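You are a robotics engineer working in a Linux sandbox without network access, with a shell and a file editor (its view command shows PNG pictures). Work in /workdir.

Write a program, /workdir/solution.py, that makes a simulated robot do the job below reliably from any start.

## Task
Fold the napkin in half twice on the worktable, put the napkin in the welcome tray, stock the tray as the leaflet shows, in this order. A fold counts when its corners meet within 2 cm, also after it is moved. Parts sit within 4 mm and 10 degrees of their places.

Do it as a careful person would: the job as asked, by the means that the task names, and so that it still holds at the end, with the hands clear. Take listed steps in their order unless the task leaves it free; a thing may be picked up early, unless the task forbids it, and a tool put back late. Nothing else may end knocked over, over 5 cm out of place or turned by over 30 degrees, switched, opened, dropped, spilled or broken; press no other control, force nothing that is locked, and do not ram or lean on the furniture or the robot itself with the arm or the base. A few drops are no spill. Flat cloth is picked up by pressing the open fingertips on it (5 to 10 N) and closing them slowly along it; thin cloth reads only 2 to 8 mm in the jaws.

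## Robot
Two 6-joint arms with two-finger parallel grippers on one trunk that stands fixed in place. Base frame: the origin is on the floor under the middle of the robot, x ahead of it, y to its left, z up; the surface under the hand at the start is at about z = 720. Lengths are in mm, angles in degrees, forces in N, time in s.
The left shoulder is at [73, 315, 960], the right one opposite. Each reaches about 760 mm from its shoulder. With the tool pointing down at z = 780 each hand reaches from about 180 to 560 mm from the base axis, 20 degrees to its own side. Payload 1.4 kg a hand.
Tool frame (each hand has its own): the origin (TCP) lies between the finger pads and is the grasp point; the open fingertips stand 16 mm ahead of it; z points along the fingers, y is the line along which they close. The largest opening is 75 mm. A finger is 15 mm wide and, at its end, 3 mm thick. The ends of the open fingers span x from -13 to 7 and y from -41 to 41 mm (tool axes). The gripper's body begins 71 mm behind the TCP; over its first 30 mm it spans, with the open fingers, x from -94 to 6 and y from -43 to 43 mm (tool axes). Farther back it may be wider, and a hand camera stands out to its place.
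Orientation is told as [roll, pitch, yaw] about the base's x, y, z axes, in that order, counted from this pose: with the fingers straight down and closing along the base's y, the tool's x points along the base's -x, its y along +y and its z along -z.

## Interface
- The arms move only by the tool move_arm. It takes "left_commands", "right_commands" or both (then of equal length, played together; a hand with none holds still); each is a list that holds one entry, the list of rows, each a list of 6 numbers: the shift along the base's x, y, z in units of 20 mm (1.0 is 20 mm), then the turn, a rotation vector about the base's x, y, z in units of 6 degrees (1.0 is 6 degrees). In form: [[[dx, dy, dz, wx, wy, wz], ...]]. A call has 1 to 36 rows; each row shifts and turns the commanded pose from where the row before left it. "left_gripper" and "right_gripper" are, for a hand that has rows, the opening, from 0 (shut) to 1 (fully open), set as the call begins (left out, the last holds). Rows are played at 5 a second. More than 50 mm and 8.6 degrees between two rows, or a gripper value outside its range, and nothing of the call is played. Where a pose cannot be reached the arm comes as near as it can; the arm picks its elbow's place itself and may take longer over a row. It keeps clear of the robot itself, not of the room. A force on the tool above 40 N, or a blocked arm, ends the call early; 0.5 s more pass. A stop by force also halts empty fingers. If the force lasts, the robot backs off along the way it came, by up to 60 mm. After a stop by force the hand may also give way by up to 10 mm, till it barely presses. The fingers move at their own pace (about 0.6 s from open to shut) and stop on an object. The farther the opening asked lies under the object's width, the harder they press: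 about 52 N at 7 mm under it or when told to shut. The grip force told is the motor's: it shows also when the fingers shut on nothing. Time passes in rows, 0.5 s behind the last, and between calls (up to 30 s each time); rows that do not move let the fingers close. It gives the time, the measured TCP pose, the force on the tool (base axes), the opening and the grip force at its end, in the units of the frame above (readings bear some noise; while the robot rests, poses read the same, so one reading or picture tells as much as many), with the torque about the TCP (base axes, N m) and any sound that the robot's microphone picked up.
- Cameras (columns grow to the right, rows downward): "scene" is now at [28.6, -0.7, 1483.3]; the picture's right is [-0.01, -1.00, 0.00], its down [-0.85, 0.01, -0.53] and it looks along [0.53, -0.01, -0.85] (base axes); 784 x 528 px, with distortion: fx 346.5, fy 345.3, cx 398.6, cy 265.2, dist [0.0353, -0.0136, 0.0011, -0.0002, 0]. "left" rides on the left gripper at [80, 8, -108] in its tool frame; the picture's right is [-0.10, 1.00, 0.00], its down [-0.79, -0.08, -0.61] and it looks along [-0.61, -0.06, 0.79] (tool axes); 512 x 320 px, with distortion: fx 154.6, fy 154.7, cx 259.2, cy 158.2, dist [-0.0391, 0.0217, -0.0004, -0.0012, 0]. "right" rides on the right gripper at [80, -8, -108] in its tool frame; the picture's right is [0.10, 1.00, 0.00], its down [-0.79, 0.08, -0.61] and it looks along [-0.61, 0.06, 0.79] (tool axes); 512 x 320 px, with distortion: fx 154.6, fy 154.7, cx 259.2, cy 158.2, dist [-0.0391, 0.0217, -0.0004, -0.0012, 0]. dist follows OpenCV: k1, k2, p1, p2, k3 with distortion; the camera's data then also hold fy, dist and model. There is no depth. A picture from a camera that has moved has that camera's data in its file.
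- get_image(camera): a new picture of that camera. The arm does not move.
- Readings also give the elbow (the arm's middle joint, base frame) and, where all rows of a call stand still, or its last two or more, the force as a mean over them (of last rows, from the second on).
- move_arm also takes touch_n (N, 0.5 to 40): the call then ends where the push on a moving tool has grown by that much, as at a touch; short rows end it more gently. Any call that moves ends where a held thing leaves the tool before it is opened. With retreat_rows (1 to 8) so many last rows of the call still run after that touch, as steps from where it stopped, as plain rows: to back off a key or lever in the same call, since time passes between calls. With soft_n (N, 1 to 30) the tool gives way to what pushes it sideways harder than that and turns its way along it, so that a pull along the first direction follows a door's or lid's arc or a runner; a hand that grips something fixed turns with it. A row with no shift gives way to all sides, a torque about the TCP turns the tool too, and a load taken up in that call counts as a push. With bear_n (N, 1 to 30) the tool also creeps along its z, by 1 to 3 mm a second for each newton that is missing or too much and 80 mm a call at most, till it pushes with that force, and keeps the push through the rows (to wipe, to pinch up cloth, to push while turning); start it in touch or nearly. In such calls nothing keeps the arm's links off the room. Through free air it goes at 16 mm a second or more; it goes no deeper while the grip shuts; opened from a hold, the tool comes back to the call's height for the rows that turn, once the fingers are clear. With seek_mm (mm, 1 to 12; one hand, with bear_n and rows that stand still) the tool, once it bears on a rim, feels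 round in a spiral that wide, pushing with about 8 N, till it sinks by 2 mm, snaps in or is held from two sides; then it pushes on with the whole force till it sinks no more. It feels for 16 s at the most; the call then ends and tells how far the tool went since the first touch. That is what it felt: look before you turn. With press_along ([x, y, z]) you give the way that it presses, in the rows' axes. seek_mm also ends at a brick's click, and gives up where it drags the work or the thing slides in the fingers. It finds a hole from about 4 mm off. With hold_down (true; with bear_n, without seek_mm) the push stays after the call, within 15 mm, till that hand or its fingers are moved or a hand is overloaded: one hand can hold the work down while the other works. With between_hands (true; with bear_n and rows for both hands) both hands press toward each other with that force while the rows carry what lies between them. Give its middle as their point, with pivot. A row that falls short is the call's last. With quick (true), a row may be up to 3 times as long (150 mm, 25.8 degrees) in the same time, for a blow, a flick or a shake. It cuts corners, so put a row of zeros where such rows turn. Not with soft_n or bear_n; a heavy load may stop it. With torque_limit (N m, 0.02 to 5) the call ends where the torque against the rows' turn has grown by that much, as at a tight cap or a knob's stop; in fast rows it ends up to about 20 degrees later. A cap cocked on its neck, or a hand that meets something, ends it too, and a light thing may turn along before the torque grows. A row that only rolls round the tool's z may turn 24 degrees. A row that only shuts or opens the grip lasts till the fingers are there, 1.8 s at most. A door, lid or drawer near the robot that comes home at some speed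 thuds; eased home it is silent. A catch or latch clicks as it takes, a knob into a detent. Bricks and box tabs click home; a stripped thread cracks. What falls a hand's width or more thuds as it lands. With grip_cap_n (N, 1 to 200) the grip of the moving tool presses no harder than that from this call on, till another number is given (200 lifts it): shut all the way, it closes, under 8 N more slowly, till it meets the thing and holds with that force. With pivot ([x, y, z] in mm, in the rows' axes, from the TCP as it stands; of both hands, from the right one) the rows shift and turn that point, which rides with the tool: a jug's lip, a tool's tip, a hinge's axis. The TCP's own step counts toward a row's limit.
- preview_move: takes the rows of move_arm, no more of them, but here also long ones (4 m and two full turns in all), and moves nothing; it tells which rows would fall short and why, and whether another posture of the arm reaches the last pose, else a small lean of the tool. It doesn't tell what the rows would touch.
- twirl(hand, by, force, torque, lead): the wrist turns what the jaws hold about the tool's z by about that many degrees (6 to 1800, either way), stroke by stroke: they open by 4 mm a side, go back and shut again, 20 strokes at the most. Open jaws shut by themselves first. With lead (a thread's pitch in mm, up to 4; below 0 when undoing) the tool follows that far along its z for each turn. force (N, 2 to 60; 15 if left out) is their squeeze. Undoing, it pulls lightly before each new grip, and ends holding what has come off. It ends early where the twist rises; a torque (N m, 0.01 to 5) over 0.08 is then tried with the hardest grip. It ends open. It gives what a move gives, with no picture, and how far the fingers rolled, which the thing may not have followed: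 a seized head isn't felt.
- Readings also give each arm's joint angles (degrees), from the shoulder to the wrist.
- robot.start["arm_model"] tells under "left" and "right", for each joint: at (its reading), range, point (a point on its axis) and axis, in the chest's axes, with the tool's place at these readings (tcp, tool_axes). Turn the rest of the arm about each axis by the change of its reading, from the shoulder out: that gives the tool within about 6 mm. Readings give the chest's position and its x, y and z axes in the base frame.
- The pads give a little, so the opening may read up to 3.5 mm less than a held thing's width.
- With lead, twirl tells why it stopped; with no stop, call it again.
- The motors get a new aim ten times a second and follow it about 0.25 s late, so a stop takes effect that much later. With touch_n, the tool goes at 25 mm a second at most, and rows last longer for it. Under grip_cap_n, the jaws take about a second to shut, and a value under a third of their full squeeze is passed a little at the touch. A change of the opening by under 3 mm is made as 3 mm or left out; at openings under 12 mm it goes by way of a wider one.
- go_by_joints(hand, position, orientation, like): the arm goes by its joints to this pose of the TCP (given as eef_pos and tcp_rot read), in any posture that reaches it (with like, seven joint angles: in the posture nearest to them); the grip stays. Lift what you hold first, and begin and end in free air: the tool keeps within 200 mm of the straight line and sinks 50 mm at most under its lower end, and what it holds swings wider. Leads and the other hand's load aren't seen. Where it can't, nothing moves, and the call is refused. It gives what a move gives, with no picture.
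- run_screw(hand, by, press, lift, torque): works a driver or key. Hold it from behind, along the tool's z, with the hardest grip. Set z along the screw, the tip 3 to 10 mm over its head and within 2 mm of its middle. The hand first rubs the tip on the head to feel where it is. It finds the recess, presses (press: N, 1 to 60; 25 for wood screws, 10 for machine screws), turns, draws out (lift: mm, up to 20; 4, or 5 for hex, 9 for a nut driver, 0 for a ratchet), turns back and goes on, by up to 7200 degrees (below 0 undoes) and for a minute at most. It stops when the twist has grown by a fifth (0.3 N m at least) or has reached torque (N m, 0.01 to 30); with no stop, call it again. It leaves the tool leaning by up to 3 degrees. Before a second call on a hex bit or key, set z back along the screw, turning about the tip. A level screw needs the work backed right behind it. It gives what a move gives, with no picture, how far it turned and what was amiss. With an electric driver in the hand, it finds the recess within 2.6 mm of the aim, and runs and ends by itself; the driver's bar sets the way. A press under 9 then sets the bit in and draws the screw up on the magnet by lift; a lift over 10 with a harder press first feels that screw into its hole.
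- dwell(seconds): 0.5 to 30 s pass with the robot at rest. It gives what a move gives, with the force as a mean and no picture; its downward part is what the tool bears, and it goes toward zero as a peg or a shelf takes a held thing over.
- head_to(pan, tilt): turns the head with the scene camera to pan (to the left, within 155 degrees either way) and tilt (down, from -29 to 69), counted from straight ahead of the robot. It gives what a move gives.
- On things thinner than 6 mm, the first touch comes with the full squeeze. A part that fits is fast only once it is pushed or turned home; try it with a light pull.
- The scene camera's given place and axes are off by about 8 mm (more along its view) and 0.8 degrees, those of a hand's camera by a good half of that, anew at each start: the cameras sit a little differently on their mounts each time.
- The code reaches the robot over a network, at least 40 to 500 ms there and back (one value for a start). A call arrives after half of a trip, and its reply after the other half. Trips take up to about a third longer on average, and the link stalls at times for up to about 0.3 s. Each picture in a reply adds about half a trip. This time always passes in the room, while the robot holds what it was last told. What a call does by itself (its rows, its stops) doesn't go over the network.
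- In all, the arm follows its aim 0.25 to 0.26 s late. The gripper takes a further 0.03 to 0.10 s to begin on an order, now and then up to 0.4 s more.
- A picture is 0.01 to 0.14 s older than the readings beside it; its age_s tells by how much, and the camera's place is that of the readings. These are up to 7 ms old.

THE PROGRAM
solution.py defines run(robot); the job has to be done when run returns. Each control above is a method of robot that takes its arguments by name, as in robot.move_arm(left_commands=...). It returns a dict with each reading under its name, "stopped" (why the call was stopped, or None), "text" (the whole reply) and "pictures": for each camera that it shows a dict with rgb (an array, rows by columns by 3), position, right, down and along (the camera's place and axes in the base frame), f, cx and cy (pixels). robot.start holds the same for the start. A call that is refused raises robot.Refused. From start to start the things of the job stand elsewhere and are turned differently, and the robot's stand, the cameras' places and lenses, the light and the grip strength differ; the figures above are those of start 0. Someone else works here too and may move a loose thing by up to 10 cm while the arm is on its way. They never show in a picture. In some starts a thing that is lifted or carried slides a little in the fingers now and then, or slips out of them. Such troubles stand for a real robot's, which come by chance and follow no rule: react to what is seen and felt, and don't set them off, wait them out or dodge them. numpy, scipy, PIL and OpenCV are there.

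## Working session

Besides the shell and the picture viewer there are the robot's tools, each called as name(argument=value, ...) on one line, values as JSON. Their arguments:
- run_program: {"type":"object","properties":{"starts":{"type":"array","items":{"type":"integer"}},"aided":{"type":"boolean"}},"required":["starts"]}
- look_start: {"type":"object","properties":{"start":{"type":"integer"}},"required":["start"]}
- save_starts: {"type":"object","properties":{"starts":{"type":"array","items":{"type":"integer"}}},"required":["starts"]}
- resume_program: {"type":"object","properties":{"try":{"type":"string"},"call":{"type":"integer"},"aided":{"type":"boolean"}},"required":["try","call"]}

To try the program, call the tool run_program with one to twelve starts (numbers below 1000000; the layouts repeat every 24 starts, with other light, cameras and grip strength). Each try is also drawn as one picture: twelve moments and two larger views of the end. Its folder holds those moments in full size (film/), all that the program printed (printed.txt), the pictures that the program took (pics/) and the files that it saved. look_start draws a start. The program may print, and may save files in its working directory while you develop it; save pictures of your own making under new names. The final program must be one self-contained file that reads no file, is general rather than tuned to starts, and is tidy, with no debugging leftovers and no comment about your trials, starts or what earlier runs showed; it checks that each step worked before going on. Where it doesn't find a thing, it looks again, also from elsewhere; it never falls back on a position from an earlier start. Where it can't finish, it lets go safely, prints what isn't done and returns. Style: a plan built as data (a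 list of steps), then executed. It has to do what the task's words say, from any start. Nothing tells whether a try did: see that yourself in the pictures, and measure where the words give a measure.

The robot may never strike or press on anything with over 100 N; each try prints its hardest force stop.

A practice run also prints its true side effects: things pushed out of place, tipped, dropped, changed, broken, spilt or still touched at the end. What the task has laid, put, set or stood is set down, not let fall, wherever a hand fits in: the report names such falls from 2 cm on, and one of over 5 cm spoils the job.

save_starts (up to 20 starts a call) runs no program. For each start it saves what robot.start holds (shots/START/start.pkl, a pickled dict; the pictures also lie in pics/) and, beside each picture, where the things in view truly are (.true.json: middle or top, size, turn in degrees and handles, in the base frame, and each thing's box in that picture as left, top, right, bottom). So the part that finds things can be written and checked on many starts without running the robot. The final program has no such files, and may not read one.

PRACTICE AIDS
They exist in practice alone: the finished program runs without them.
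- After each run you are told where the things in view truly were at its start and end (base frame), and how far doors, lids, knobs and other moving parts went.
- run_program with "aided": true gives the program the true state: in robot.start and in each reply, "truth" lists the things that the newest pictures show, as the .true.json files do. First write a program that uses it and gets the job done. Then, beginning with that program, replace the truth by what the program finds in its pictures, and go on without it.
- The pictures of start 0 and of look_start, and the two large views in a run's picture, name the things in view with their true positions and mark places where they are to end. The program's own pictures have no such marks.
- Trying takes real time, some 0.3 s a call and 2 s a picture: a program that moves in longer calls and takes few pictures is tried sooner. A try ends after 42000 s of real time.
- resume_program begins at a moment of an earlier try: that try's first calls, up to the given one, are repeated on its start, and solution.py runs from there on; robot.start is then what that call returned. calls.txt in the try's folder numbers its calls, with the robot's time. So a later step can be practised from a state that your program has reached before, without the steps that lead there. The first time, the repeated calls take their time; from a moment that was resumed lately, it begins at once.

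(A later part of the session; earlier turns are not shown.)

```bash
cd /workdir; cat dev/src/a_geometry.py dev/src/b_table.py dev/src/c_arms.py
```

```text
"""Folds the napkin twice, lays it in the welcome tray and stocks the tray as the leaflet shows.

Lengths are in mm. A pose is a pair (position, rotation matrix). The head camera, levelled on the
table's edges, gives a map of the table top. Hand pictures are matched to that map, which tells
where the soft arms truly are; all work is done in the frame of that map.
"""
import copy
import itertools
from dataclasses import dataclass, field

import cv2
import numpy as np
from scipy import ndimage
from scipy.optimize import least_squares, minimize
from scipy.spatial.transform import Rotation

# ---------------------------------------------------------------- geometry

X, Y, Z = np.eye(3)
DOWN = np.diag([-1.0, 1.0, -1.0])
JOINTS = [0, 1, 3, 4, 5, 6]


class Trouble(Exception):
    """A step did not work out."""


def norm(v):
    return float(np.linalg.norm(v))


def unit(v):
    v = np.asarray(v, float)
    return v / max(norm(v), 1e-9)


def flat(v):
    return np.array([v[0], v[1], 0.0])


def at_height(p, z):
    return np.array([p[0], p[1], z], float)


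def heading(degrees):
    return np.array([np.cos(np.radians(degrees)), np.sin(np.radians(degrees)), 0.0])


def bearing(v):
    return float(np.degrees(np.arctan2(v[1], v[0])))


def wrap(degrees, period=360.0):
    return (degrees + period / 2) % period - period / 2


def turn(vector):
    return cv2.Rodrigues(np.asarray(vector, float))[0]


def turn_of(R):
    return Rotation.from_matrix(R).as_rotvec()


def angle_between(R, S):
    return float(np.degrees(np.arccos(np.clip((np.trace(R.T @ S) - 1) / 2, -1, 1))))


def tool(yaw, lean=0.0, roll=0.0):
    """Fingers down, the camera behind them as seen along `yaw`, the tips leaning ahead by `lean`."""
    return Rotation.from_euler('xyz', [roll, -lean, yaw], degrees=True).as_matrix() @ DOWN


def blend(a, b, t):
    return a[0] + t * (b[0] - a[0]), turn(t * turn_of(b[1] @ a[1].T)) @ a[1]


def shifted(pose, by):
    return pose[0] + by, pose[1]


class Chain:
    """An arm's kinematics."""

    def __init__(self, model, chest):
        P = np.array(model['point'], float)[JOINTS] + chest
        A = np.array([unit(a) for a in np.array(model['axis'], float)[JOINTS]])
        p = np.array(model['tcp'], float) + chest
        R = Rotation.from_matrix(np.array(model['tool_axes']).T).as_matrix()
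        for i, a in enumerate(np.radians(model['at'])[JOINTS]):
            back = turn(-a * A[i])
            P[i + 1:] = P[i] + (P[i + 1:] - P[i]) @ back.T
            A[i + 1:] = A[i + 1:] @ back.T
            p, R = P[i] + back @ (p - P[i]), back @ R
        self.P, self.A, self.p, self.R = P, A, p, R
        self.low, self.high = np.radians(np.array(model['range'])[JOINTS]).T
        self.base = flat(P[0])

    def frames(self, q):
        """The tool's pose, and a point and the axis of each joint."""
        R, t = np.eye(3), np.zeros(3)
        P, A = np.zeros((6, 3)), np.zeros((6, 3))
        for i in range(6):
            P[i], A[i] = R @ self.P[i] + t, R @ self.A[i]
            R = R @ turn(q[i] * self.A[i])
            t = P[i] - R @ self.P[i]
        return R @ self.p + t, R @ self.R, P, A

    def pose(self, q):
        return self.frames(q)[:2]

    def solve(self, pose, q=None, margin=2.0):
        """Joint angles for a pose, `margin` degrees inside their ranges; None if there are none."""
        p, R = pose
        low, high = self.low + np.radians(margin), self.high - np.radians(margin)
        if q is None:
            q = np.array([np.radians(bearing(p - self.base)) * self.A[0][2], 0.9, 1.1, 0.9, 1.57, 0.0])
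            q[5] = np.clip(turn_of(self.pose(q)[1].T @ R)[2] * (self.A[5] @ self.R[:, 2]), -2, 2)
        q = np.clip(q, low, high)
        for _ in range(30):
            at, Rat, P, A = self.frames(q)
            e = np.concatenate([p - at, 200 * cv2.Rodrigues(R @ Rat.T)[0].ravel()])
            if np.abs(e).max() < 0.05:
                return q
            arm = at - P
            J = np.vstack([(A[:, [1, 2, 0]] * arm[:, [2, 0, 1]] - A[:, [2, 0, 1]] * arm[:, [1, 2, 0]]).T, 200 * A.T])
            dq = np.linalg.solve(J.T @ J + 10 * np.eye(6), J.T @ e)
            new = np.clip(q + dq * min(1, 0.5 / np.abs(dq).max()), low, high)
            if np.abs(new - q).max() < 2e-3 and np.abs(e).max() > 3:
                break
            q = new
        return None


class View:
    """A picture with its camera."""

    def __init__(self, picture):
        self.rgb = picture['rgb']
        self.p = np.array(picture['position'], float)
        axes = np.array([picture['right'], picture['down'], picture['along']], float)
        self.R = Rotation.from_matrix(axes.T).as_matrix()
        self.K = np.array([[picture['f'], 0, picture['cx']], [0, picture['fy'], picture['cy']], [0, 0, 1.0]])
        self.dist = np.array(picture['dist'], float)

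    def placed(self, p, R):
        view = copy.copy(self)
        view.p, view.R = p, R
        return view

    def moved(self, shift, spin=np.zeros(3)):
        return self.placed(self.p + shift, turn(spin) @ self.R)

    def project(self, points):
        c = (np.asarray(points, float) - self.p) @ self.R
        z = np.maximum(c[..., 2], 1e-3)
        x, y = np.clip(c[..., 0] / z, -3, 3), np.clip(c[..., 1] / z, -3, 3)
        k1, k2, p1, p2 = self.dist[:4]
        r2 = np.minimum(x * x + y * y, 4.0)
        g = 1 + k1 * r2 + k2 * r2 * r2
        u = x * g + 2 * p1 * x * y + p2 * (r2 + 2 * x * x)
        v = y * g + p1 * (r2 + 2 * y * y) + 2 * p2 * x * y
        return np.stack([u * self.K[0, 0] + self.K[0, 2], v * self.K[1, 1] + self.K[1, 2]], -1)

    def rays(self, uv):
        uv = np.asarray(uv, float)
        n = cv2.undistortPointsIter(uv.reshape(-1, 1, 2), self.K, self.dist, None, None, (3, 20, 1e-6)).reshape(-1, 2)
        return (np.c_[n, np.ones(len(n))] @ self.R.T).reshape(uv.shape[:-1] + (3,))

    def on_plane(self, uv, z):
        d = self.rays(uv)
        return self.p + d * ((z - self.p[2]) / d[..., 2:])

    def shows(self, uv, pad=2):
        h, w = self.rgb.shape[:2]
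        return (uv[..., 0] > pad) & (uv[..., 0] < w - 1 - pad) & (uv[..., 1] > pad) & (uv[..., 1] < h - 1 - pad)


def sample(image, uv):
    grid = uv.astype(np.float32) if uv.ndim == 3 else uv.astype(np.float32).reshape(1, -1, 2)
    out = cv2.remap(image, grid[..., 0], grid[..., 1], cv2.INTER_LINEAR, borderMode=cv2.BORDER_REPLICATE)
    return out.reshape(uv.shape[:-1] + image.shape[2:])


def blur(image, sigma):
    return cv2.GaussianBlur(np.asarray(image, np.float32), (0, 0), sigma)


def logs(rgb):
    return np.log(rgb.astype(np.float32) + 8)


def disc(radius):
    return cv2.getStructuringElement(cv2.MORPH_ELLIPSE, (2 * radius + 1, 2 * radius + 1))


def grow(mask, radius):
    return cv2.dilate(mask.astype(np.uint8), disc(radius)) > 0


def shrink(mask, radius):
    return cv2.erode(mask.astype(np.uint8), disc(radius)) > 0
# ---------------------------------------------------------------- the table as a map

TABLE_Z = 720.0
TABLE_SIZE = np.array([800.0, 1230.0])
TABLE_THICK = 25.0
CELL = 2.0


def find_edge(view, middle, out, half, search):
    """Pixels on the straight edge near `middle` at which wood ends towards `out`."""
    along = np.cross(out, Z)
    s, t = np.arange(-search, search + 1.0), np.linspace(-half, half, 90)
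    columns = np.arange(len(t))
    uv = view.project(middle + s[:, None, None] * out + t[None, :, None] * along)
    light = blur(logs(view.rgb)[..., :2].mean(-1), 0.6)
    drop = -np.gradient(blur(sample(light, uv), 0.8), axis=0) * view.shows(uv)
    yellow = blur(sample(view.rgb[..., 1].astype(np.float32) - view.rgb[..., 2], uv), 2)
    merit = np.clip(drop, 0, 0.06) * np.clip(np.roll(yellow, 12, axis=0) / 45, 0, 1) ** 2
    lines = np.concatenate([np.clip(np.arange(len(s))[:, None] + np.round(slope * t).astype(int), 0, len(s) - 1)
                            for slope in np.linspace(-0.06, 0.06, 49)])
    rows = np.clip(lines[merit[lines, columns].sum(1).argmax()] + np.arange(-4, 5)[:, None], 0, len(s) - 1)
    w = np.maximum(drop[rows, columns], 0) ** 3
    good = w.max(0) > 0.012 ** 3
    if good.sum() < 5:
        raise Trouble('an edge of the table is not seen')
    at = (w * s[rows]).sum(0)[good] / w.sum(0)[good]
    return view.project(middle + at[:, None] * out + t[good, None] * along)


def level_on_table(view):
    """The head's view, corrected so that the table has its true shape, and the table's middle."""
    deep, wide = TABLE_SIZE
    under = TABLE_Z - TABLE_THICK
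    near = find_edge(view, np.array([280, 0, under]), -X, 480, 120)
    x = np.median(view.on_plane(near, under)[:, 0])
    right = find_edge(view, np.array([x + deep / 2, -wide / 2 - 20, TABLE_Z]), -Y, deep / 2 - 20, 220)
    y = np.median(view.on_plane(right, TABLE_Z)[:, 1])
    left = find_edge(view, np.array([x + deep / 2, y + wide, TABLE_Z]), Y, deep / 2 - 20, 50)
    far = find_edge(view, np.array([x + deep, y + 220, TABLE_Z]), X, 180, 50)
    edges = [(near, under, 0, -deep / 2, 1.0), (right, TABLE_Z, 1, -wide / 2, 1.0),
             (left, TABLE_Z, 1, wide / 2, 1.0), (far, TABLE_Z, 0, deep / 2, 3.0)]

    def gaps(a):
        v = view.moved(a[:3], np.radians(a[3:6]))
        spin = turn(np.radians(a[8]) * Z)
        return [(((v.on_plane(uv, z) - flat(a[6:8])) @ spin)[:, k] - at) / spread for uv, z, k, at, spread in edges]

    a = np.r_[np.zeros(6), x + deep / 2, y + wide / 2, 0]
    for loss in ('soft_l1', 'cauchy'):
        a = least_squares(lambda a: np.concatenate(gaps(a) + [a[:3] / 8, a[3:6] / 0.7, a[8:] / 0.3]),
                          a, loss=loss, f_scale=1.5).x
    if min((np.abs(g) < 1.5).sum() for g in gaps(a)[:3]) < 45 or abs(a[2]) > 45 or norm(a[3:6]) > 3.5:
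        raise Trouble("the table's edges do not fit together")
    return view.moved(a[:3], np.radians(a[3:6])), a[6:8]


def bare_wood(rgb, seen):
    """Where a picture from above shows wood, knots included."""
    L = logs(rgb)
    red, yellow, light = blur(L[..., 0] - L[..., 1], 0.8), blur(L[..., 1] - L[..., 2], 0.8), L[..., 1]
    warm = seen & (yellow > 0.2) & (red > -0.05) & (light > 4.0)
    if warm.sum() < 50:
        return warm
    red0, yellow0 = np.median(red[warm]), np.median(yellow[warm])
    wood = seen & (np.abs(red - red0) < 0.16) & (np.abs(yellow - yellow0) < 0.2) & (light > 3.8)
    _, labels, stats, _ = cv2.connectedComponentsWithStats((~wood).astype(np.uint8))
    for i in np.flatnonzero(stats[:, 4] < 330):
        left, top, w, h = stats[i, :4]
        box = np.s_[top:top + h, left:left + w]
        spot = labels[box] == i
        r = red[box][spot]
        if i and r.mean() > red0 and r.max() < red0 + 0.6 and yellow[box][spot].min() > 0.1 and seen[box][spot].all():
            wood[box] |= spot
    return shrink(wood, 2)


def grain(light, mask, fine, coarse):
    """The wood's pattern, free of shadows and exposure."""
    m = mask.astype(np.float32)

    def mean(a, sigma):
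        return blur(a * m, sigma) / (blur(m, sigma) + 1e-4)

    band = (mean(light, fine) - mean(light, coarse)) * m
    return band / np.sqrt(mean(band * band, 3 * coarse) + 0.012 ** 2)


def brightness(rgb):
    return logs(rgb)[..., 1:].mean(-1)


class TableMap:
    """The table top from straight above."""

    def __init__(self, middle):
        self.low, self.high = middle - TABLE_SIZE / 2, middle + TABLE_SIZE / 2
        x, y = np.meshgrid(*[np.arange(a, b - 1e-6, CELL) for a, b in zip(self.low, self.high)], indexing='ij')
        self.points = np.stack([x, y, np.full(x.shape, TABLE_Z)], -1)
        self.light = np.zeros(x.shape, np.float32)
        self.known = np.zeros(x.shape, bool)

    def add(self, view, covered):
        """Takes in the bare wood of a head picture where the map has none yet."""
        uv = view.project(self.points)
        rgb = sample(view.rgb.astype(np.float32), uv)
        bare = bare_wood(rgb, view.shows(uv)) & ~covered
        bare[:3] = bare[-3:] = bare[:, :3] = bare[:, -3:] = False
        light, both = brightness(rgb), bare & self.known
        light += blur((self.light - light) * both, 12) / (blur(both, 12) + 1e-4)
        self.light = np.where(self.known, self.light, light)
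        self.known |= bare

    def locate(self, view, covered, search):
        """A hand's view moved to where it fits the map, how well it fits and the spread of its pose."""
        reach = min(2.3 * (view.p[2] - TABLE_Z), 420)
        (i, j), n = ((view.p[:2] - self.low) / CELL).astype(int), int(reach / CELL)
        box = np.s_[max(i - n, 0):max(i + n, 0), max(j - n, 0):max(j + n, 0)]
        P, light = self.points[box], self.light[box]
        if min(light.shape) < 20:
            return view, 0.0, None
        usable = self.known[box] & ~covered[box] & (np.linalg.norm(P[..., :2] - view.p[:2], axis=-1) < reach)
        rgb = view.rgb.astype(np.float32)
        coloured = shrink(np.ptp(cv2.blur(rgb, (3, 3)), axis=-1) > 22, 2).astype(np.float32)

        def from_above(v, image, k=1):
            uv = v.project(P[::k, ::k])
            return sample(image, uv), v.shows(uv) & ((P[::k, ::k] - v.p) @ v.R[:, 2] > 20) & (sample(coloured, uv) > 0.9)

        if search:
            pad, soft, tries = 8, blur(brightness(rgb), 0.8), []
            target = np.pad(grain(cv2.blur(light, (2, 2))[::2, ::2], usable[::2, ::2], 0.8, 4), pad)
            back = -134 * view.R[:, 2]
            for spin in np.radians(list(itertools.product(np.arange(-6, 7, 2), repeat=3))):
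                v = view.moved(turn(spin) @ back - back, spin)
                pattern = np.clip(grain(*from_above(v, soft, 2), 0.8, 4), -2, 2)
                _, top, _, at = cv2.minMaxLoc(cv2.matchTemplate(target, pattern, cv2.TM_CCORR))
                tries.append((top, v.moved((flat(at[::-1]) - flat([pad, pad])) * 2 * CELL)))
            view = max(tries, key=lambda t: t[0])[1]
        for fine, coarse, rounds in ((2.5, 10, 5), (1.2, 5, 8)):
            image, seen = from_above(view, rgb)
            wood = bare_wood(image, seen) & usable
            use = shrink(wood, 1)
            if use.sum() < 400:
                return view, 0.0, None
            a = grain(light, wood, fine, coarse)
            for _ in range(rounds):
                b = grain(brightness(from_above(view, rgb)[0]), wood, fine, coarse)
                gx, gy = (g[use] for g in np.gradient((a + b) / 2, CELL))
                d = (P - view.p)[use]
                n = np.c_[gx, gy, -(gx * d[:, 0] + gy * d[:, 1]) / d[:, 2]]
                J, e = np.c_[n, np.cross(d, n)], (b - a)[use]
                w = 1 / (1 + (blur((b - a) ** 2, 4)[use] / 0.4) ** 2) / (1 + e * e)
                H = (J * w[:, None]).T @ J + np.diag([0.3, 0.3, 0.3, 3e3, 3e3, 3e3])
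                step = np.linalg.solve(H, J.T @ (w * e))
                view = view.moved(step[:3], step[3:])
                if norm(step[:3]) < 0.1:
                    break
        fit = (a * b)[use].mean() / np.sqrt((a * a)[use].mean() * (b * b)[use].mean())
        return view, float(fit), 20 * np.linalg.inv(H)
# ---------------------------------------------------------------- the arms
< truncated lines 363-395 >
...  score = cv2.matchTemplate(-np.clip(image[v:v + 58, u:u + 72], 70, 160), shape, cv2.TM_CCOEFF_NORMED)
    _, top, _, at = cv2.minMaxLoc(cv2.resize(score, None, fx=10, fy=10, interpolation=cv2.INTER_CUBIC))
    return np.array([u, v]) + apex + (np.array(at) - 4.5) / 10, top


class Arm:
    """One arm: its readings, and what the pictures have taught about where it truly is."""

    def __init__(self, name, start):
        self.name, self.side = name, (1 if name == 'left' else -1)
        self.chain = Chain(start['arm_model'][name], np.array(start['chest position']))
        self.update(start)
        self.lag = np.zeros(6)
        camera = View(start['pictures'][name])
        p, R = self.read
        self.camera = camera.placed(R.T @ (camera.p - p), R.T @ camera.R)
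        self.mount = np.zeros(3)
        self.backdrops, self.tips = [], [(None, 0.0)] * 2
        self.fixes = []
        self.weights = None

    def update(self, reply):
        roll, pitch, yaw = reply[self.name + '_tcp_rot']
        self.read = np.array(reply[self.name + '_eef_pos'], float), tool(yaw, -pitch, roll)
        q = np.radians(reply[self.name + '_joint angles'])[JOINTS]
        exact = self.chain.solve(self.read, q, -3)
        self.q = exact if exact is not None and np.abs(exact - q).max() < 0.01 else q
        self.opening = reply[self.name + '_opening']
        self.squeeze = reply[self.name + '_finger_force']
        self.force = np.array(reply[self.name + '_contact_force'], float)

    def fit_mount(self, rgb):
        """Shifts the camera on the tool so that the open fingertips are where its pictures show them."""
        self.backdrops.append(rgb[..., 0].astype(np.float32))
        images = self.backdrops[-1], np.percentile(self.backdrops, 85, axis=0).astype(np.float32)
        outlines = TIP_OUTLINES if self.side < 0 else [o * [-1, 1] for o in TIP_OUTLINES[::-1]]
        for i, expected in enumerate(self.camera.project(TIP_APEXES)):
            found = [find_tip(image, outlines[i], expected) for image in images]
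            self.tips[i] = max(found + [self.tips[i]], key=lambda tip: tip[1])
        if self.tip_match > 0.8:
            tips = np.array([uv for uv, _ in self.tips])
            self.mount = least_squares(lambda m: np.r_[(self.camera.moved(m).project(TIP_APEXES) - tips).ravel() / 0.3, m / 5],
                                       np.zeros(3)).x
            self.weights = None

    @property
    def tip_match(self):
        return min(match for _, match in self.tips)

    def _features(self, pose):
        return np.concatenate([pose[0] / 220, pose[1][:, 2] / 0.9, pose[1][:, 0] / 2.0])

    def _plane(self, pose):
        return turn(np.radians(bearing(pose[0] - self.chain.base)) * Z)

    @staticmethod
    def _kernel(a, b):
        d = ((a[:, None] - b[None]) ** 2).sum(-1)
        parts = np.stack([np.ones_like(d), np.exp(-d / 2), np.exp(-d / 0.08)])
        spread = np.array([[6, 7, 0.8]] * 3 + [np.radians([3.5, 1.0, 0.12])] * 3)
        return np.tensordot(spread ** 2, parts, 1)

    def _learn(self):
        """Gaussian-process regression of the true pose's offset from the read one."""
        fixes, offsets, noise = self.fixes[-80:], [], []
        for age, (read, seen, spread) in enumerate(fixes[::-1]):
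            R = seen.R @ self.camera.R.T
            lever = -R @ (self.camera.p + self.mount)
            S = self._plane(read).T
            offsets.append(np.r_[S @ (seen.p + lever - read[0]), S @ turn_of(R @ read[1].T)])
            T = np.block([[S, S @ np.cross(np.eye(3), lever).T], [np.zeros((3, 3)), S]])
            stale = np.r_[[1.0] * 3, np.radians([0.15] * 3)] * min(age, 1)
            noise.append(np.diag(T @ spread @ T.T) * (1 if age else 0.3) + stale ** 2)
        self.places = np.array([self._features(read) for read, _, _ in fixes[::-1]])
        K = self._kernel(self.places, self.places)
        self.weights = np.array([np.linalg.solve(K[k] + np.diag(np.array(noise)[:, k]), np.array(offsets)[:, k])
                                 for k in range(6)])

    def _offset(self, read):
        if not self.fixes:
            return np.zeros(3), np.eye(3)
        if self.weights is None:
            self._learn()
        e = (self._kernel(self._features(read)[None], self.places)[:, 0] * self.weights).sum(1)
        S = self._plane(read)
        return S @ e[:3], turn(S @ e[3:])

    def to_true(self, read):
        shift, spin = self._offset(read)
        return read[0] + shift, spin @ read[1]

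    def to_read(self, pose):
        read = pose
        for _ in range(3):
            shift, spin = self._offset(read)
            read = pose[0] - shift, spin.T @ pose[1]
        return read

    @property
    def pose(self):
        return self.to_true(self.read)

    def joints(self, pose, near=None, margin=3.0):
        return self.chain.solve(self.to_read(pose), near, margin)

    def view_from(self, pose, view):
        return view.placed(pose[0] + pose[1] @ (self.camera.p + self.mount), pose[1] @ self.camera.R)

    def shape(self, q, opening):
        """Spheres that fill the hand and the forearm: their middles and radii."""
        read_p, read_R, P, _ = self.chain.frames(q)
        p, R = self.to_true((read_p, read_R))
        fingers = FINGER + [0, opening / 2, 0, 0]
        hand = np.vstack([fingers, fingers * [1, -1, 1, 1], HAND])
        forearm = P[3] + np.linspace(0, 1, 7)[:, None] * (P[2] - P[3])
        return np.vstack([p + hand[:, :3] @ R.T, forearm]), np.r_[hand[:, 3], [48.0] * 7]

    def along_line(self, *poses):
        """The joints' track for straight moves through the poses."""
        track, a = [self.q], self.pose
        for b in poses:
            n = int(max(norm(b[0] - a[0]) / 20, angle_between(a[1], b[1]) / 6)) + 1
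            for t in np.arange(1, n + 1) / n:
                q = self.joints(blend(a, b, t), track[-1], 4.0 if t < 1 else 1.0)
                if q is not None:
                    track.extend(np.linspace(track[-1], q, int(np.abs(q - track[-1]).max() / 0.2) + 2)[1:])
            if q is None:
                raise Trouble(f'the {self.name} hand cannot reach {b[0].round()}')
            a = b
        return np.array(track)

    def along_joints(self, *stops):
        """The joints' track for even turns through the given joint angles."""
        track = [self.q]
        for q in stops:
            track.extend(np.linspace(track[-1], q, int(np.abs(q - track[-1]).max() / 0.08) + 2)[1:])
        return np.array(track)

    def effort(self, track, pace):
        """For each point of a track, the rows that it takes to get there."""
        poses = [self.chain.pose(q) for q in track]
        steps = [max(norm(b[0] - a[0]) / pace, angle_between(a[1], b[1]) / min(6.0, 0.3 * pace), 1e-6)
                 for a, b in zip(poses, poses[1:])]
        return np.r_[0, np.cumsum(steps)]

    def commands(self, track, pressing):
        """The joint commands that make the joints follow a track in spite of their friction."""
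        lead = self.lag if pressing else np.clip(self.lag, -1.35 * SLACK, 1.35 * SLACK)
        held, commands = track[0].copy(), [track[0] + self.lag]
        for q in track[1:]:
            moving = np.abs(q - held) > np.radians(0.04)
            way = np.sign(q - held)
            lead = np.where(moving & (way * lead < 0.7 * SLACK), way * SLACK, lead)
            held = np.where(moving, q, held)
            commands.append(np.clip(q + lead, self.chain.low + 0.004, self.chain.high - 0.004))
        return np.array(commands)

    def fine_command(self, goal, stiffness):
        """The joint command for a last small correction. Only joints that do more good than harm take part."""
        p, R = self.to_read(goal)
        at, Rat, P, A = self.chain.frames(self.q)
        J = np.vstack([np.cross(A, at - P).T, A.T]) * stiffness[:, None]
        e = np.r_[p - at, turn_of(R @ Rat.T)] * stiffness
        choices = []
        for used in itertools.product((False, True), repeat=6):
            K = J * used
            step = np.linalg.solve(K.T @ K + 300 * np.eye(6), K.T @ e)
            onward = step * self.lag > 0.6 * SLACK_BACK * np.abs(step)
            scatter = K * np.where(onward, SCATTER_ON, SCATTER_BACK)
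            choices.append((norm(e - K @ step) ** 2 + 0.7 * (scatter ** 2).sum(), step, onward))
        _, step, onward = min(choices, key=lambda c: c[0])
        way = np.sign(step)
        back = way * (SLACK_BACK + 0.5 * np.clip(way * self.lag + SLACK_BACK, -0.006, 0.002))
        lead = np.where(onward, self.lag - way * np.minimum(SLIP, 0.5 * np.abs(step)), back)
        return self.q + step + np.where(step == 0, self.lag, lead)


def resampled(track, marks, at):
    return np.array([np.interp(at, marks, column) for column in track.T]).T


def rows_between(poses):
    return np.array([np.r_[(b[0] - a[0]) / 20, np.degrees(turn_of(b[1] @ a[1].T)) / 6] for a, b in zip(poses, poses[1:])])


class Body:
    """The robot: moves in true poses, and pictures with their true cameras."""

    def __init__(self, robot):
        self.robot = robot
        self.left, self.right = Arm('left', robot.start), Arm('right', robot.start)
        self.arms = (self.left, self.right)

    def call(self, control, **arguments):
        try:
            reply = getattr(self.robot, control)(**arguments)
        except self.robot.Refused as refusal:
            raise Trouble(f'{control} was refused: {refusal}')
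        if 'left_eef_pos' in reply:
            for arm in self.arms:
                arm.update(reply)
        return reply

    def picture(self, camera):
        return View(self.call('get_image', camera=camera)['pictures'][camera])

    def play(self, tracks, pace=35.0, rest=1, grips=None, pressing=False, **options):
        """Plays joint tracks together, at about `pace` mm a row. Returns why they ended early, if they did."""
        efforts = {arm: arm.effort(track, pace) for arm, track in tracks.items()}
        n = int(np.ceil(1.2 * max(e[-1] for e in efforts.values())))
        t = np.linspace(0, 1, n + 1)
        t = np.r_[t - 0.1 * np.sin(2 * np.pi * t) * min(1, 6 / n), np.ones(rest)]
        paths = {arm: resampled(track, efforts[arm], t * efforts[arm][-1]) for arm, track in tracks.items()}
        commands = {arm: arm.commands(path, pressing) for arm, path in paths.items()}
        while True:
            rows = {arm: rows_between([arm.chain.pose(q) for q in c]) for arm, c in commands.items()}
            too_long = np.flatnonzero(np.any([(np.linalg.norm(r[:, :3], axis=1) > 2.4) | (np.linalg.norm(r[:, 3:], axis=1) > 1.4)
                                              for r in rows.values()], axis=0))
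            if not len(too_long):
                break
            commands = {arm: np.insert(c, too_long + 1, (c[too_long] + c[too_long + 1]) / 2, axis=0) for arm, c in commands.items()}
        count = len(next(iter(rows.values())))
        for part in np.array_split(np.arange(count), (count + 35) // 36):
            arguments = {arm.name + '_commands': [r[part].tolist()] for arm, r in rows.items()}
            arguments.update({arm.name + '_gripper': float(np.clip(g / FULL_OPENING, 0, 1)) for arm, g in (grips or {}).items()})
            reply = self.call('move_arm', **arguments, **options)
            if reply['stopped'] or 'out of reach' in reply['text']:
                for arm in tracks:
                    arm.lag = np.zeros(6)
                return reply['stopped'] or 'a hand fell short of its way'
        for arm in tracks:
            arm.lag = commands[arm][-1] - arm.q
            if not pressing:
                last = paths[arm][n] - paths[arm][max(n - 4, 0)]
                sure = np.abs(last) > np.radians(1.0)
                give = np.radians(0.3)
                middle, half = np.where(sure, np.sign(last) * SLACK, 0), np.where(sure, give, SLACK + give)
                arm.lag = np.clip(arm.lag, middle - half, middle + half)
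        return None

    def follow(self, tracks, **options):
        """Plays joint tracks that have to run to their end."""
        why = self.play(tracks, **options)
        if why:
            raise Trouble(why)

    def move(self, ways, **options):
        """Straight moves through poses, for one arm or both."""
        self.follow({arm: arm.along_line(*poses) for arm, poses in ways.items()}, **options)

    def settle(self, goals, within=1.0, rounds=4, upright=0.5, degrees=1.5):
        """Small moves until the hands are at their goals. `upright` weighs errors in height."""
        stiffness = np.r_[1, 1, upright, [np.degrees(within / degrees)] * 3]
        for _ in range(rounds):
            errors = {arm: np.r_[goal[0] - arm.pose[0], turn_of(goal[1] @ arm.pose[1].T)] * stiffness
                      for arm, goal in goals.items()}
            commands = {arm: arm.fine_command(goals[arm], stiffness) for arm, e in errors.items()
                        if max(norm(e[:3]), norm(e[3:])) > within}
            arguments = {}
            for arm, command in commands.items():
                path = np.linspace(arm.q + arm.lag, command, 3)
                if np.abs(path[-1] - path[0]).max() > 1e-4:
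                    rows = rows_between([arm.chain.pose(q) for q in path[[0, 1, 2, 2]]])
                    arguments[arm.name + '_commands'] = [rows.tolist()]
            if not arguments:
                return
            stopped = self.call('move_arm', **arguments)['stopped']
            for arm, command in commands.items():
                arm.lag = np.zeros(6) if stopped else np.clip(command - arm.q, -2 * SLACK, 2 * SLACK)

    def grip(self, openings, rows=2, **options):
        arguments = {}
        for arm, opening in openings.items():
            arguments[arm.name + '_commands'] = [[[0.0] * 6] * rows]
            arguments[arm.name + '_gripper'] = float(np.clip(opening / FULL_OPENING, 0, 1))
        return self.call('move_arm', **arguments, **options)

    def look(self, arm, table, covered):
        """A hand's picture with its true camera. Its match with the map teaches the arm where it is."""
        given = self.picture(arm.name)
        R = given.R @ arm.camera.R.T
        read = given.p - R @ arm.camera.p, R
        if arm.opening > FULL_OPENING - 0.5 and len(arm.backdrops) < 16:
            arm.fit_mount(given.rgb)
        guess = arm.view_from(arm.to_true(read), given)
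        settled = len(arm.fixes) > 2
        view, fit, spread = table.locate(guess, covered, not arm.fixes)
        if arm.fixes and fit < 0.6 and not settled:
            view, fit, spread = table.locate(guess, covered, True)
        close = norm(view.p - guess.p) < 25 and angle_between(view.R, guess.R) < 3
        self.last_fit = fit, view, guess, spread
        if fit > 0.62 and (close or not settled or fit > 0.8):
            arm.fixes.append((read, view, spread * (0.3 / (1.1 - fit)) ** -2))
            arm.weights = None
        return arm.view_from(arm.to_true(read), given)
```

```bash
cd /workdir; sed -n 1,40p dev/src/c_arms.py; cat dev/src/d_room.py dev/src/g_cloth.py dev/src/k_hands.py dev/src/m_napkin.py
```

```text
# ---------------------------------------------------------------- the arms

FULL_OPENING = 75.0
TIP = 16.0
# A joint stops this far short of its command, held by friction.
SLACK = np.radians([0.33, 1.12, 0.88, 0.7, 0.56, 0.62])
# In small steps: how far it stops short after turning back, how far it slips on when it does not,
# and the scatter of both.
SLACK_BACK = np.radians([0.24, 1.04, 0.82, 0.62, 0.55, 0.55])
SLIP = np.radians([0.02, 0.03, 0.17, 0.14, 0.08, 0.15])
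SCATTER_BACK = np.radians([0.11, 0.33, 0.28, 0.2, 0.14, 0.16])
SCATTER_ON = np.radians([0.11, 0.15, 0.2, 0.2, 0.16, 0.15])
# The outlines of the two fingertips in the right hand's picture, in pixels from their apexes,
# and where such an apex is on the tool.
TIP_OUTLINES = [np.array([[-1, 4.3], [-3.2, 4.6], [-6.8, 8.1], [-17.2, 20], [-27.7, 28], [-1.1, 28], [-0.2, 20], [-0.2, 4.6]]),
                np.array([[1.3, 4.3], [-0.5, 4.6], [-1.8, 8.3], [-3.2, 12.3], [-3.6, 28], [23.3, 28], [15.3, 20], [3.1, 4.6]])]
TIP_APEXES = np.array([[8.4, -38.8, 17.8], [8.4, 38.8, 17.8]])
# Spheres (x, y, z, radius) in the tool's frame: a shut finger, and the rest of the hand with its camera.
FINGER = np.array([[x, r, z, r] for z, back, r in ((14, 2, 2), (7, -8, 2.3), (0, -14, 2.8), (-10, -22, 3.5), (-20, -29, 4.5),
                                                  (-32, -38, 6), (-46, -58, 8), (-60, -80, 11))
                   for x in np.linspace(back, 7 - r, int((7 - back) / (2 * r + 3)) + 2)])
HAND = np.array([[x, y, -87, 17] for x in (-78, -44, -10) for y in (-28, 0, 28)]
                + [[-44, 0, -125, 40], [-66, 0, -166, 42], [-22, 0, -166, 42], [-44, 0, -205, 45]]
                + [[25, 0, -135, 12], [55, 0, -125, 12], [85, 0, -116, 25]])


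def find_tip(image, outline, expected):
    """The pixel of a fingertip's apex, dark before a bright ground, and how well it matches."""
    apex = np.array([27 if outline[:, 0].mean() < 0 else 16, 4])
    shape = np.zeros((30 * 8, 44 * 8), np.uint8)
    cv2.fillPoly(shape, [np.round((outline + apex + 0.5) * 8 - 0.5).astype(np.int32)], 255)
    shape = blur(cv2.resize(shape, (44, 30), interpolation=cv2.INTER_AREA), 0.9)
    u, v = np.round(expected - apex - 14).astype(int)
    score = cv2.matchTemplate(-np.clip(image[v:v + 58, u:u + 72], 70, 160), shape, cv2.TM_CCOEFF_NORMED)
    _, top, _, at = cv2.minMaxLoc(cv2.resize(score, None, fx=10, fy=10, interpolation=cv2.INTER_CUBIC))
    return np.array([u, v]) + apex + (np.array(at) - 4.5) / 10, top


class Arm:
    """One arm: its readings, and what the pictures have taught about where it truly is."""
# ---------------------------------------------------------------- solids and clearances


@dataclass
class Solid:
    """A box, or a cylinder along its own z."""
    centre: np.ndarray
    axes: np.ndarray
    half: np.ndarray
    round: bool = False

    def distance(self, points):
        c = np.abs((points - self.centre) @ self.axes)
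        d = np.stack([np.hypot(c[..., 0], c[..., 1]), c[..., 2]], -1) - self.half[1:] if self.round else c - self.half
        return np.linalg.norm(np.maximum(d, 0), axis=-1) + np.minimum(d.max(-1), 0)


def block(low, high):
    return Solid((np.array(low) + high) / 2, np.eye(3), (np.array(high) - low) / 2)


def furniture(table):
    """The robot's platform and the cabinets beside the table."""
    (near, right), (_, left) = table.low, table.high
    return [block([-300, -420, 600], [170, 420, 862]),
            block([near + 280, left, 600], [1500, 1500, 865]), block([near + 280, -1500, 600], [1500, right, 865])]


def clearance(spheres, solids):
    middles, radii = spheres
    return min([(solid.distance(middles) - radii).min() for solid in solids], default=1e3)


def gap_between(a, b):
    return (np.linalg.norm(a[0][:, None] - b[0][None], axis=-1) - a[1][:, None] - b[1][None]).min()
# ---------------------------------------------------------------- seeing the napkin

NAPKIN = 283.0


@dataclass
class Bend:
    """A convex bend of an outline: its point, the ways along the outline from it, and its angle."""
    point: np.ndarray
    ahead: np.ndarray
    behind: np.ndarray
    angle: float

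    @property
    def inward(self):
        return heading(bearing(self.ahead) + self.angle / 2)


@dataclass
class Cloth:
    """The napkin's outline on the table, counter-clockwise, a point every two millimetres."""
    outline: np.ndarray
    mask: np.ndarray

    @property
    def area(self):
        return cv2.contourArea(self.outline[:, :2].astype(np.float32))

    @property
    def middle(self):
        m = cv2.moments(self.outline[:, :2].astype(np.float32))
        return np.array([m['m10'] / m['m00'], m['m01'] / m['m00'], TABLE_Z])

    def bends(self):
        n = 14
        ahead, behind = (np.roll(self.outline, k, axis=0) - self.outline for k in (-n, n))
        angles = np.degrees(np.arctan2(np.cross(ahead, behind)[:, 2], (ahead * behind).sum(1))) % 360
        bends = []
        for i in np.flatnonzero((angles == ndimage.minimum_filter1d(angles, 2 * n + 1, mode='wrap')) & (angles < 165)):
            sides = [self.outline.take(i + way * np.arange(4, 24), axis=0, mode='wrap') for way in (1, -1)]
            u, v = (unit(side[10:].mean(0) - side[:10].mean(0)) for side in sides)
            along = np.linalg.lstsq(np.c_[u, -v], sides[1].mean(0) - sides[0].mean(0), rcond=None)[0][0]
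            tip = sides[0].mean(0) + along * u - self.outline[i]
            bends.append(Bend(self.outline[i] + unit(tip) * min(norm(tip), 6), u, v, (bearing(v) - bearing(u)) % 360))
        return [bend for bend in bends if bend.angle < 165]


def find_cloth(view, table, height=TABLE_Z + 3):
    """The largest patch of red and white checks on the table."""
    points = table.points + (height - TABLE_Z) * Z
    uv = view.project(points)
    L = logs(sample(view.rgb.astype(np.float32), uv))
    red, yellow = blur(L[..., 0] - L[..., 1], 0.5), blur(L[..., 1] - L[..., 2], 0.6)
    wood = table.known & view.shows(uv)
    paler = np.median(yellow[wood]) - yellow
    pale = (paler > 0.165) & (L.max(-1) > 3.7) & view.shows(uv)
    checks = shrink(pale & (red > np.median(red[wood]) + 0.3), 1)
    count, labels, stats, _ = cv2.connectedComponentsWithStats(shrink(grow(pale & grow(checks, 15), 1), 2).astype(np.uint8))
    if count < 2 or stats[1:, 4].max() * CELL ** 2 < 6000:
        raise Trouble('the napkin is not seen')
    mask = ndimage.binary_fill_holes(grow(labels == 1 + stats[1:, 4].argmax(), 2) & pale)
    fine = cv2.resize(blur(mask, 0.8), None, fx=2, fy=2) > 0.5
    contour = max(cv2.findContours(fine.astype(np.uint8), cv2.RETR_EXTERNAL, cv2.CHAIN_APPROX_NONE)[0], key=len)[:, 0]
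    line = table.low + (contour[:, ::-1] - 0.5) * CELL / 2
    line = ndimage.gaussian_filter1d(line, 1.5, axis=0, mode='wrap')
    if cv2.contourArea(line.astype(np.float32), True) < 0:
        line = line[::-1]
    marks = np.r_[0, np.cumsum(np.linalg.norm(np.diff(line, axis=0), axis=1))]
    line = resampled(line, marks, np.arange(0, marks[-1], 2))
    return Cloth(np.c_[line, np.full(len(line), TABLE_Z)], mask)
# ---------------------------------------------------------------- moving about

# The point of the shut fingers that touches the table.
NIB = np.array([5.0, 0.0, 13.0])
TRAVEL_Z = 880.0


def nib_of(pose):
    return pose[0] + pose[1] @ NIB


def by_nib(point, R):
    return point - R @ NIB, R


class Worker:
    """The robot at its table: pictures, and ways through the room."""

    def __init__(self, robot):
        self.body = Body(robot)
        self.left, self.right = self.arms = self.body.arms
        self.head = self.table = self.covered = None

    def solids(self):
        return furniture(self.table) if self.table else []

    def other(self, arm):
        return self.right if arm is self.left else self.left

    def leaned(self, arm, point, R, margin=7.0):
        """The pose with the nib at a point, leaned outward from `R` as far as the arm needs to reach it."""
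        axis = np.cross(unit(flat(point) - arm.chain.base), Z)
        for lean in range(0, 90, 5):
            pose = by_nib(point, turn(np.radians(lean) * axis) @ R)
            if arm.joints(pose, margin=margin) is not None:
                return pose
        raise Trouble(f'the {arm.name} hand cannot reach {point.round()}')

    def raised(self, arm, pose, by):
        return self.leaned(arm, nib_of(pose) + by * Z, pose[1], 3.0)

    def travel(self, goals, grips=None):
        """Takes hands to poses by their joints, over everything that stands on the table."""
        low = [arm for arm in goals if nib_of(arm.pose)[2] < TRAVEL_Z - 15]
        if low:
            self.body.move({arm: [self.raised(arm, arm.pose, TRAVEL_Z - nib_of(arm.pose)[2])] for arm in low}, rest=0)
        tracks = {}
        for arm, goal in goals.items():
            for extra in (0, 40, 80, 130, 180):
                stops = [self.raised(arm, pose, max(TRAVEL_Z + extra - nib_of(pose)[2], 0)) for pose in (arm.pose, goal)]
                over = arm.along_joints(*[arm.joints(pose, margin=1) for pose in stops])
                if min(clearance(arm.shape(q, FULL_OPENING), self.solids()) for q in over[2::2]) > 12:
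                    break
            tracks[arm] = arm.along_joints(*over[1:], *[arm.joints(blend(stops[1], goal, t), margin=1) for t in (0.5, 1)])
        self.body.follow(tracks, pace=40, grips=grips)

    def park(self, *arms):
        """Takes hands out of the head's view of the table."""
        goals = {arm: (np.array([150, arm.side * 555, 1000.0]), tool(arm.side * 70, 10)) for arm in arms or self.arms}
        goals = {arm: goal for arm, goal in goals.items() if norm(goal[0] - arm.pose[0]) > 40}
        if goals:
            self.travel(goals)

    def overview(self):
        return self.body.picture('scene').placed(self.head.p, self.head.R)

    def look(self, arm):
        return self.body.look(arm, self.table, self.covered)
# ---------------------------------------------------------------- handling the napkin

PRESS_DEPTH = 18.0


class NapkinWork(Worker):
    """Spreading and folding the napkin."""

    def see_cloth(self):
        self.park()
        view = self.overview()
        self.table.add(view, self.covered)
        uv = view.project(self.table.points)
        cloth = find_cloth(view, self.table)
        wood = grow(bare_wood(sample(view.rgb.astype(np.float32), uv), view.shows(uv)), 2)
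        self.free = (wood | grow(cloth.mask, 5)) & ~self.covered
        return cloth

    def free_place(self, size, wish):
        """The middle nearest to `wish` of a free patch of table of about that size."""
        for spare in (40, 30, 20, 10, 0, -20, -40):
            cells = ((np.array(size) + spare) / CELL).astype(int)
            blocked = cv2.boxFilter(np.pad(~self.free, 1, constant_values=True).astype(np.float32), -1, (cells[1], cells[0]),
                                    normalize=False, borderType=cv2.BORDER_REPLICATE)[1:-1, 1:-1]
            places = self.table.points[blocked < 25]
            if len(places):
                place = places[np.linalg.norm(places - wish, axis=1).argmin()]
                if norm(place - wish) < 200:
                    return place
        raise Trouble('there is no room for the napkin on the table')

    def pinch_options(self, arm, point, yaw, opening, spread=60):
        """Poses for a pinch with both fingertips on the table, the best first: (cost, pose, spheres)."""
        options, out = [], bearing(point - arm.chain.base)
        for change in range(-spread, spread + 1, 10):
            way = out + wrap(yaw + change - out, 180)
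            for lean in range(0, 50, 5):
                pose = by_nib(point, tool(way, lean))
                q = arm.joints(shifted(pose, 15 * Z), margin=8)
                if q is not None and clearance(arm.shape(q, opening), self.solids()) > 8:
                    options.append(((change / 25) ** 2 + (lean / 40) ** 2, pose, arm.shape(q, opening)))
                    break
        return sorted(options, key=lambda option: option[0])

    def pinch_both(self, left, right, opening):
        """The best two pinches, given as (point, yaw), that the hands can make together."""
        options = [self.pinch_options(arm, *at, opening) for arm, at in zip(self.arms, (left, right))]
        for a, b in sorted(itertools.product(*options), key=lambda two: two[0][0] + two[1][0]):
            if gap_between(a[2], b[2]) > 25:
                return {self.left: a[1], self.right: b[1]}
        return None

    def pinch(self, poses, opening):
        """Presses the open fingertips on the cloth and shuts them. Raises Trouble if they get nothing."""
        body = self.body
        self.travel({arm: self.raised(arm, pose, 75) for arm, pose in poses.items()}, {arm: opening for arm in poses})
        for arm in poses:
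            self.look(arm)
        hover = {arm: shifted(pose, 14 * Z) for arm, pose in poses.items()}
        body.move({arm: [pose] for arm, pose in hover.items()}, pace=18)
        body.settle(hover, within=2.5, rounds=2, degrees=2)
        body.move({arm: [shifted(pose, -PRESS_DEPTH * Z)] for arm, pose in poses.items()}, pace=10, pressing=True)
        body.grip({arm: 0 for arm in poses}, rows=6, grip_cap_n=60)
        body.move({arm: [shifted(arm.pose, 25 * Z)] for arm in poses}, pace=15)
        self.check_held(poses)

    def check_held(self, arms):
        if not all(0.6 < arm.opening < 14 for arm in arms):
            raise Trouble('the napkin is not in the fingers')

    def carry(self, ways, **options):
        """Takes nibs through (point, orientation) stops, leaning where the reach needs it."""
        self.body.move({arm: [self.leaned(arm, *stop, 10.0) for stop in stops] for arm, stops in ways.items()}, **options)

    def let_go(self, arms, opening=30):
        self.body.grip({arm: opening for arm in arms}, rows=3)
        self.body.move({arm: [self.raised(arm, arm.pose, 60)] for arm in arms}, pace=20, rest=0)

    def choose_grips(self, cloth):
        """Two far bends of the outline, well apart, and a pinch at each."""
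        middle, pairs = cloth.middle, []
        for a, b in itertools.permutations([bend for bend in cloth.bends() if bend.point[0] > self.table.low[0] + 35], 2):
            across = a.point - b.point
            if across[1] > 120 and abs(bearing(across) - 90) < 50:
                reach = (a.point - middle) @ heading(40) + (b.point - middle) @ heading(-40)
                blunt = sum(max(bend.angle - 100, 0) for bend in (a, b))
                pairs.append((reach - 0.8 * blunt - 2 * max(norm(across) - NAPKIN - 15, 0), a, b))
        for _, a, b in sorted(pairs, key=lambda pair: -pair[0])[:6]:
            poses = self.pinch_both(*[(bend.point + 22 * bend.inward, bearing(bend.inward)) for bend in (a, b)], 55)
            if poses:
                return poses
        return None

    def stretch(self, middle, turns, most):
        """Moves the hands apart till the cloth between them is taut. Returns how far apart they are."""
        def span():
            return nib_of(self.left.pose)[1] - nib_of(self.right.pose)[1]
        while span() < most - 6:
            before, step = span(), min(30, most - span())
            self.carry({arm: [(middle + arm.side * (before + step) / 2 * Y, turns[arm])] for arm in self.arms}, pace=10, pressing=True)
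            self.check_held(self.arms)
            if span() < before + 0.5 * step:
                break
        return span()

    def hang_and_lay(self, poses, place, opening):
        """Lifts the napkin by two pinches, stretches it and lays it down toward the robot."""
        self.pinch(poses, opening)
        span = min(norm(nib_of(self.left.pose) - nib_of(self.right.pose)) - 10, NAPKIN - 40)
        turns = {arm: tool(-arm.side * YAW) for arm in self.arms}
        top = at_height(place + 100 * X, 1060)
        self.carry({arm: [(top + arm.side * span / 2 * Y, turns[arm])] for arm in self.arms}, pace=25)
        self.check_held(self.arms)
        span = self.stretch(top, turns, NAPKIN - 5) - 6
        HOOK('hang')
        near = place[0] - NAPKIN / 2
        stops = [(near + 315, 1040), (near + 300, 990), (near + 165, 865), (near + 30, 745), (near, 724)]
        self.carry({arm: [(np.array([x, place[1] + arm.side * span / 2, z]), turns[arm]) for x, z in stops] for arm in self.arms},
                   pace=25)
        HOOK('down')
        self.let_go(self.arms)
YAW=30
HOOK=lambda tag: None
```

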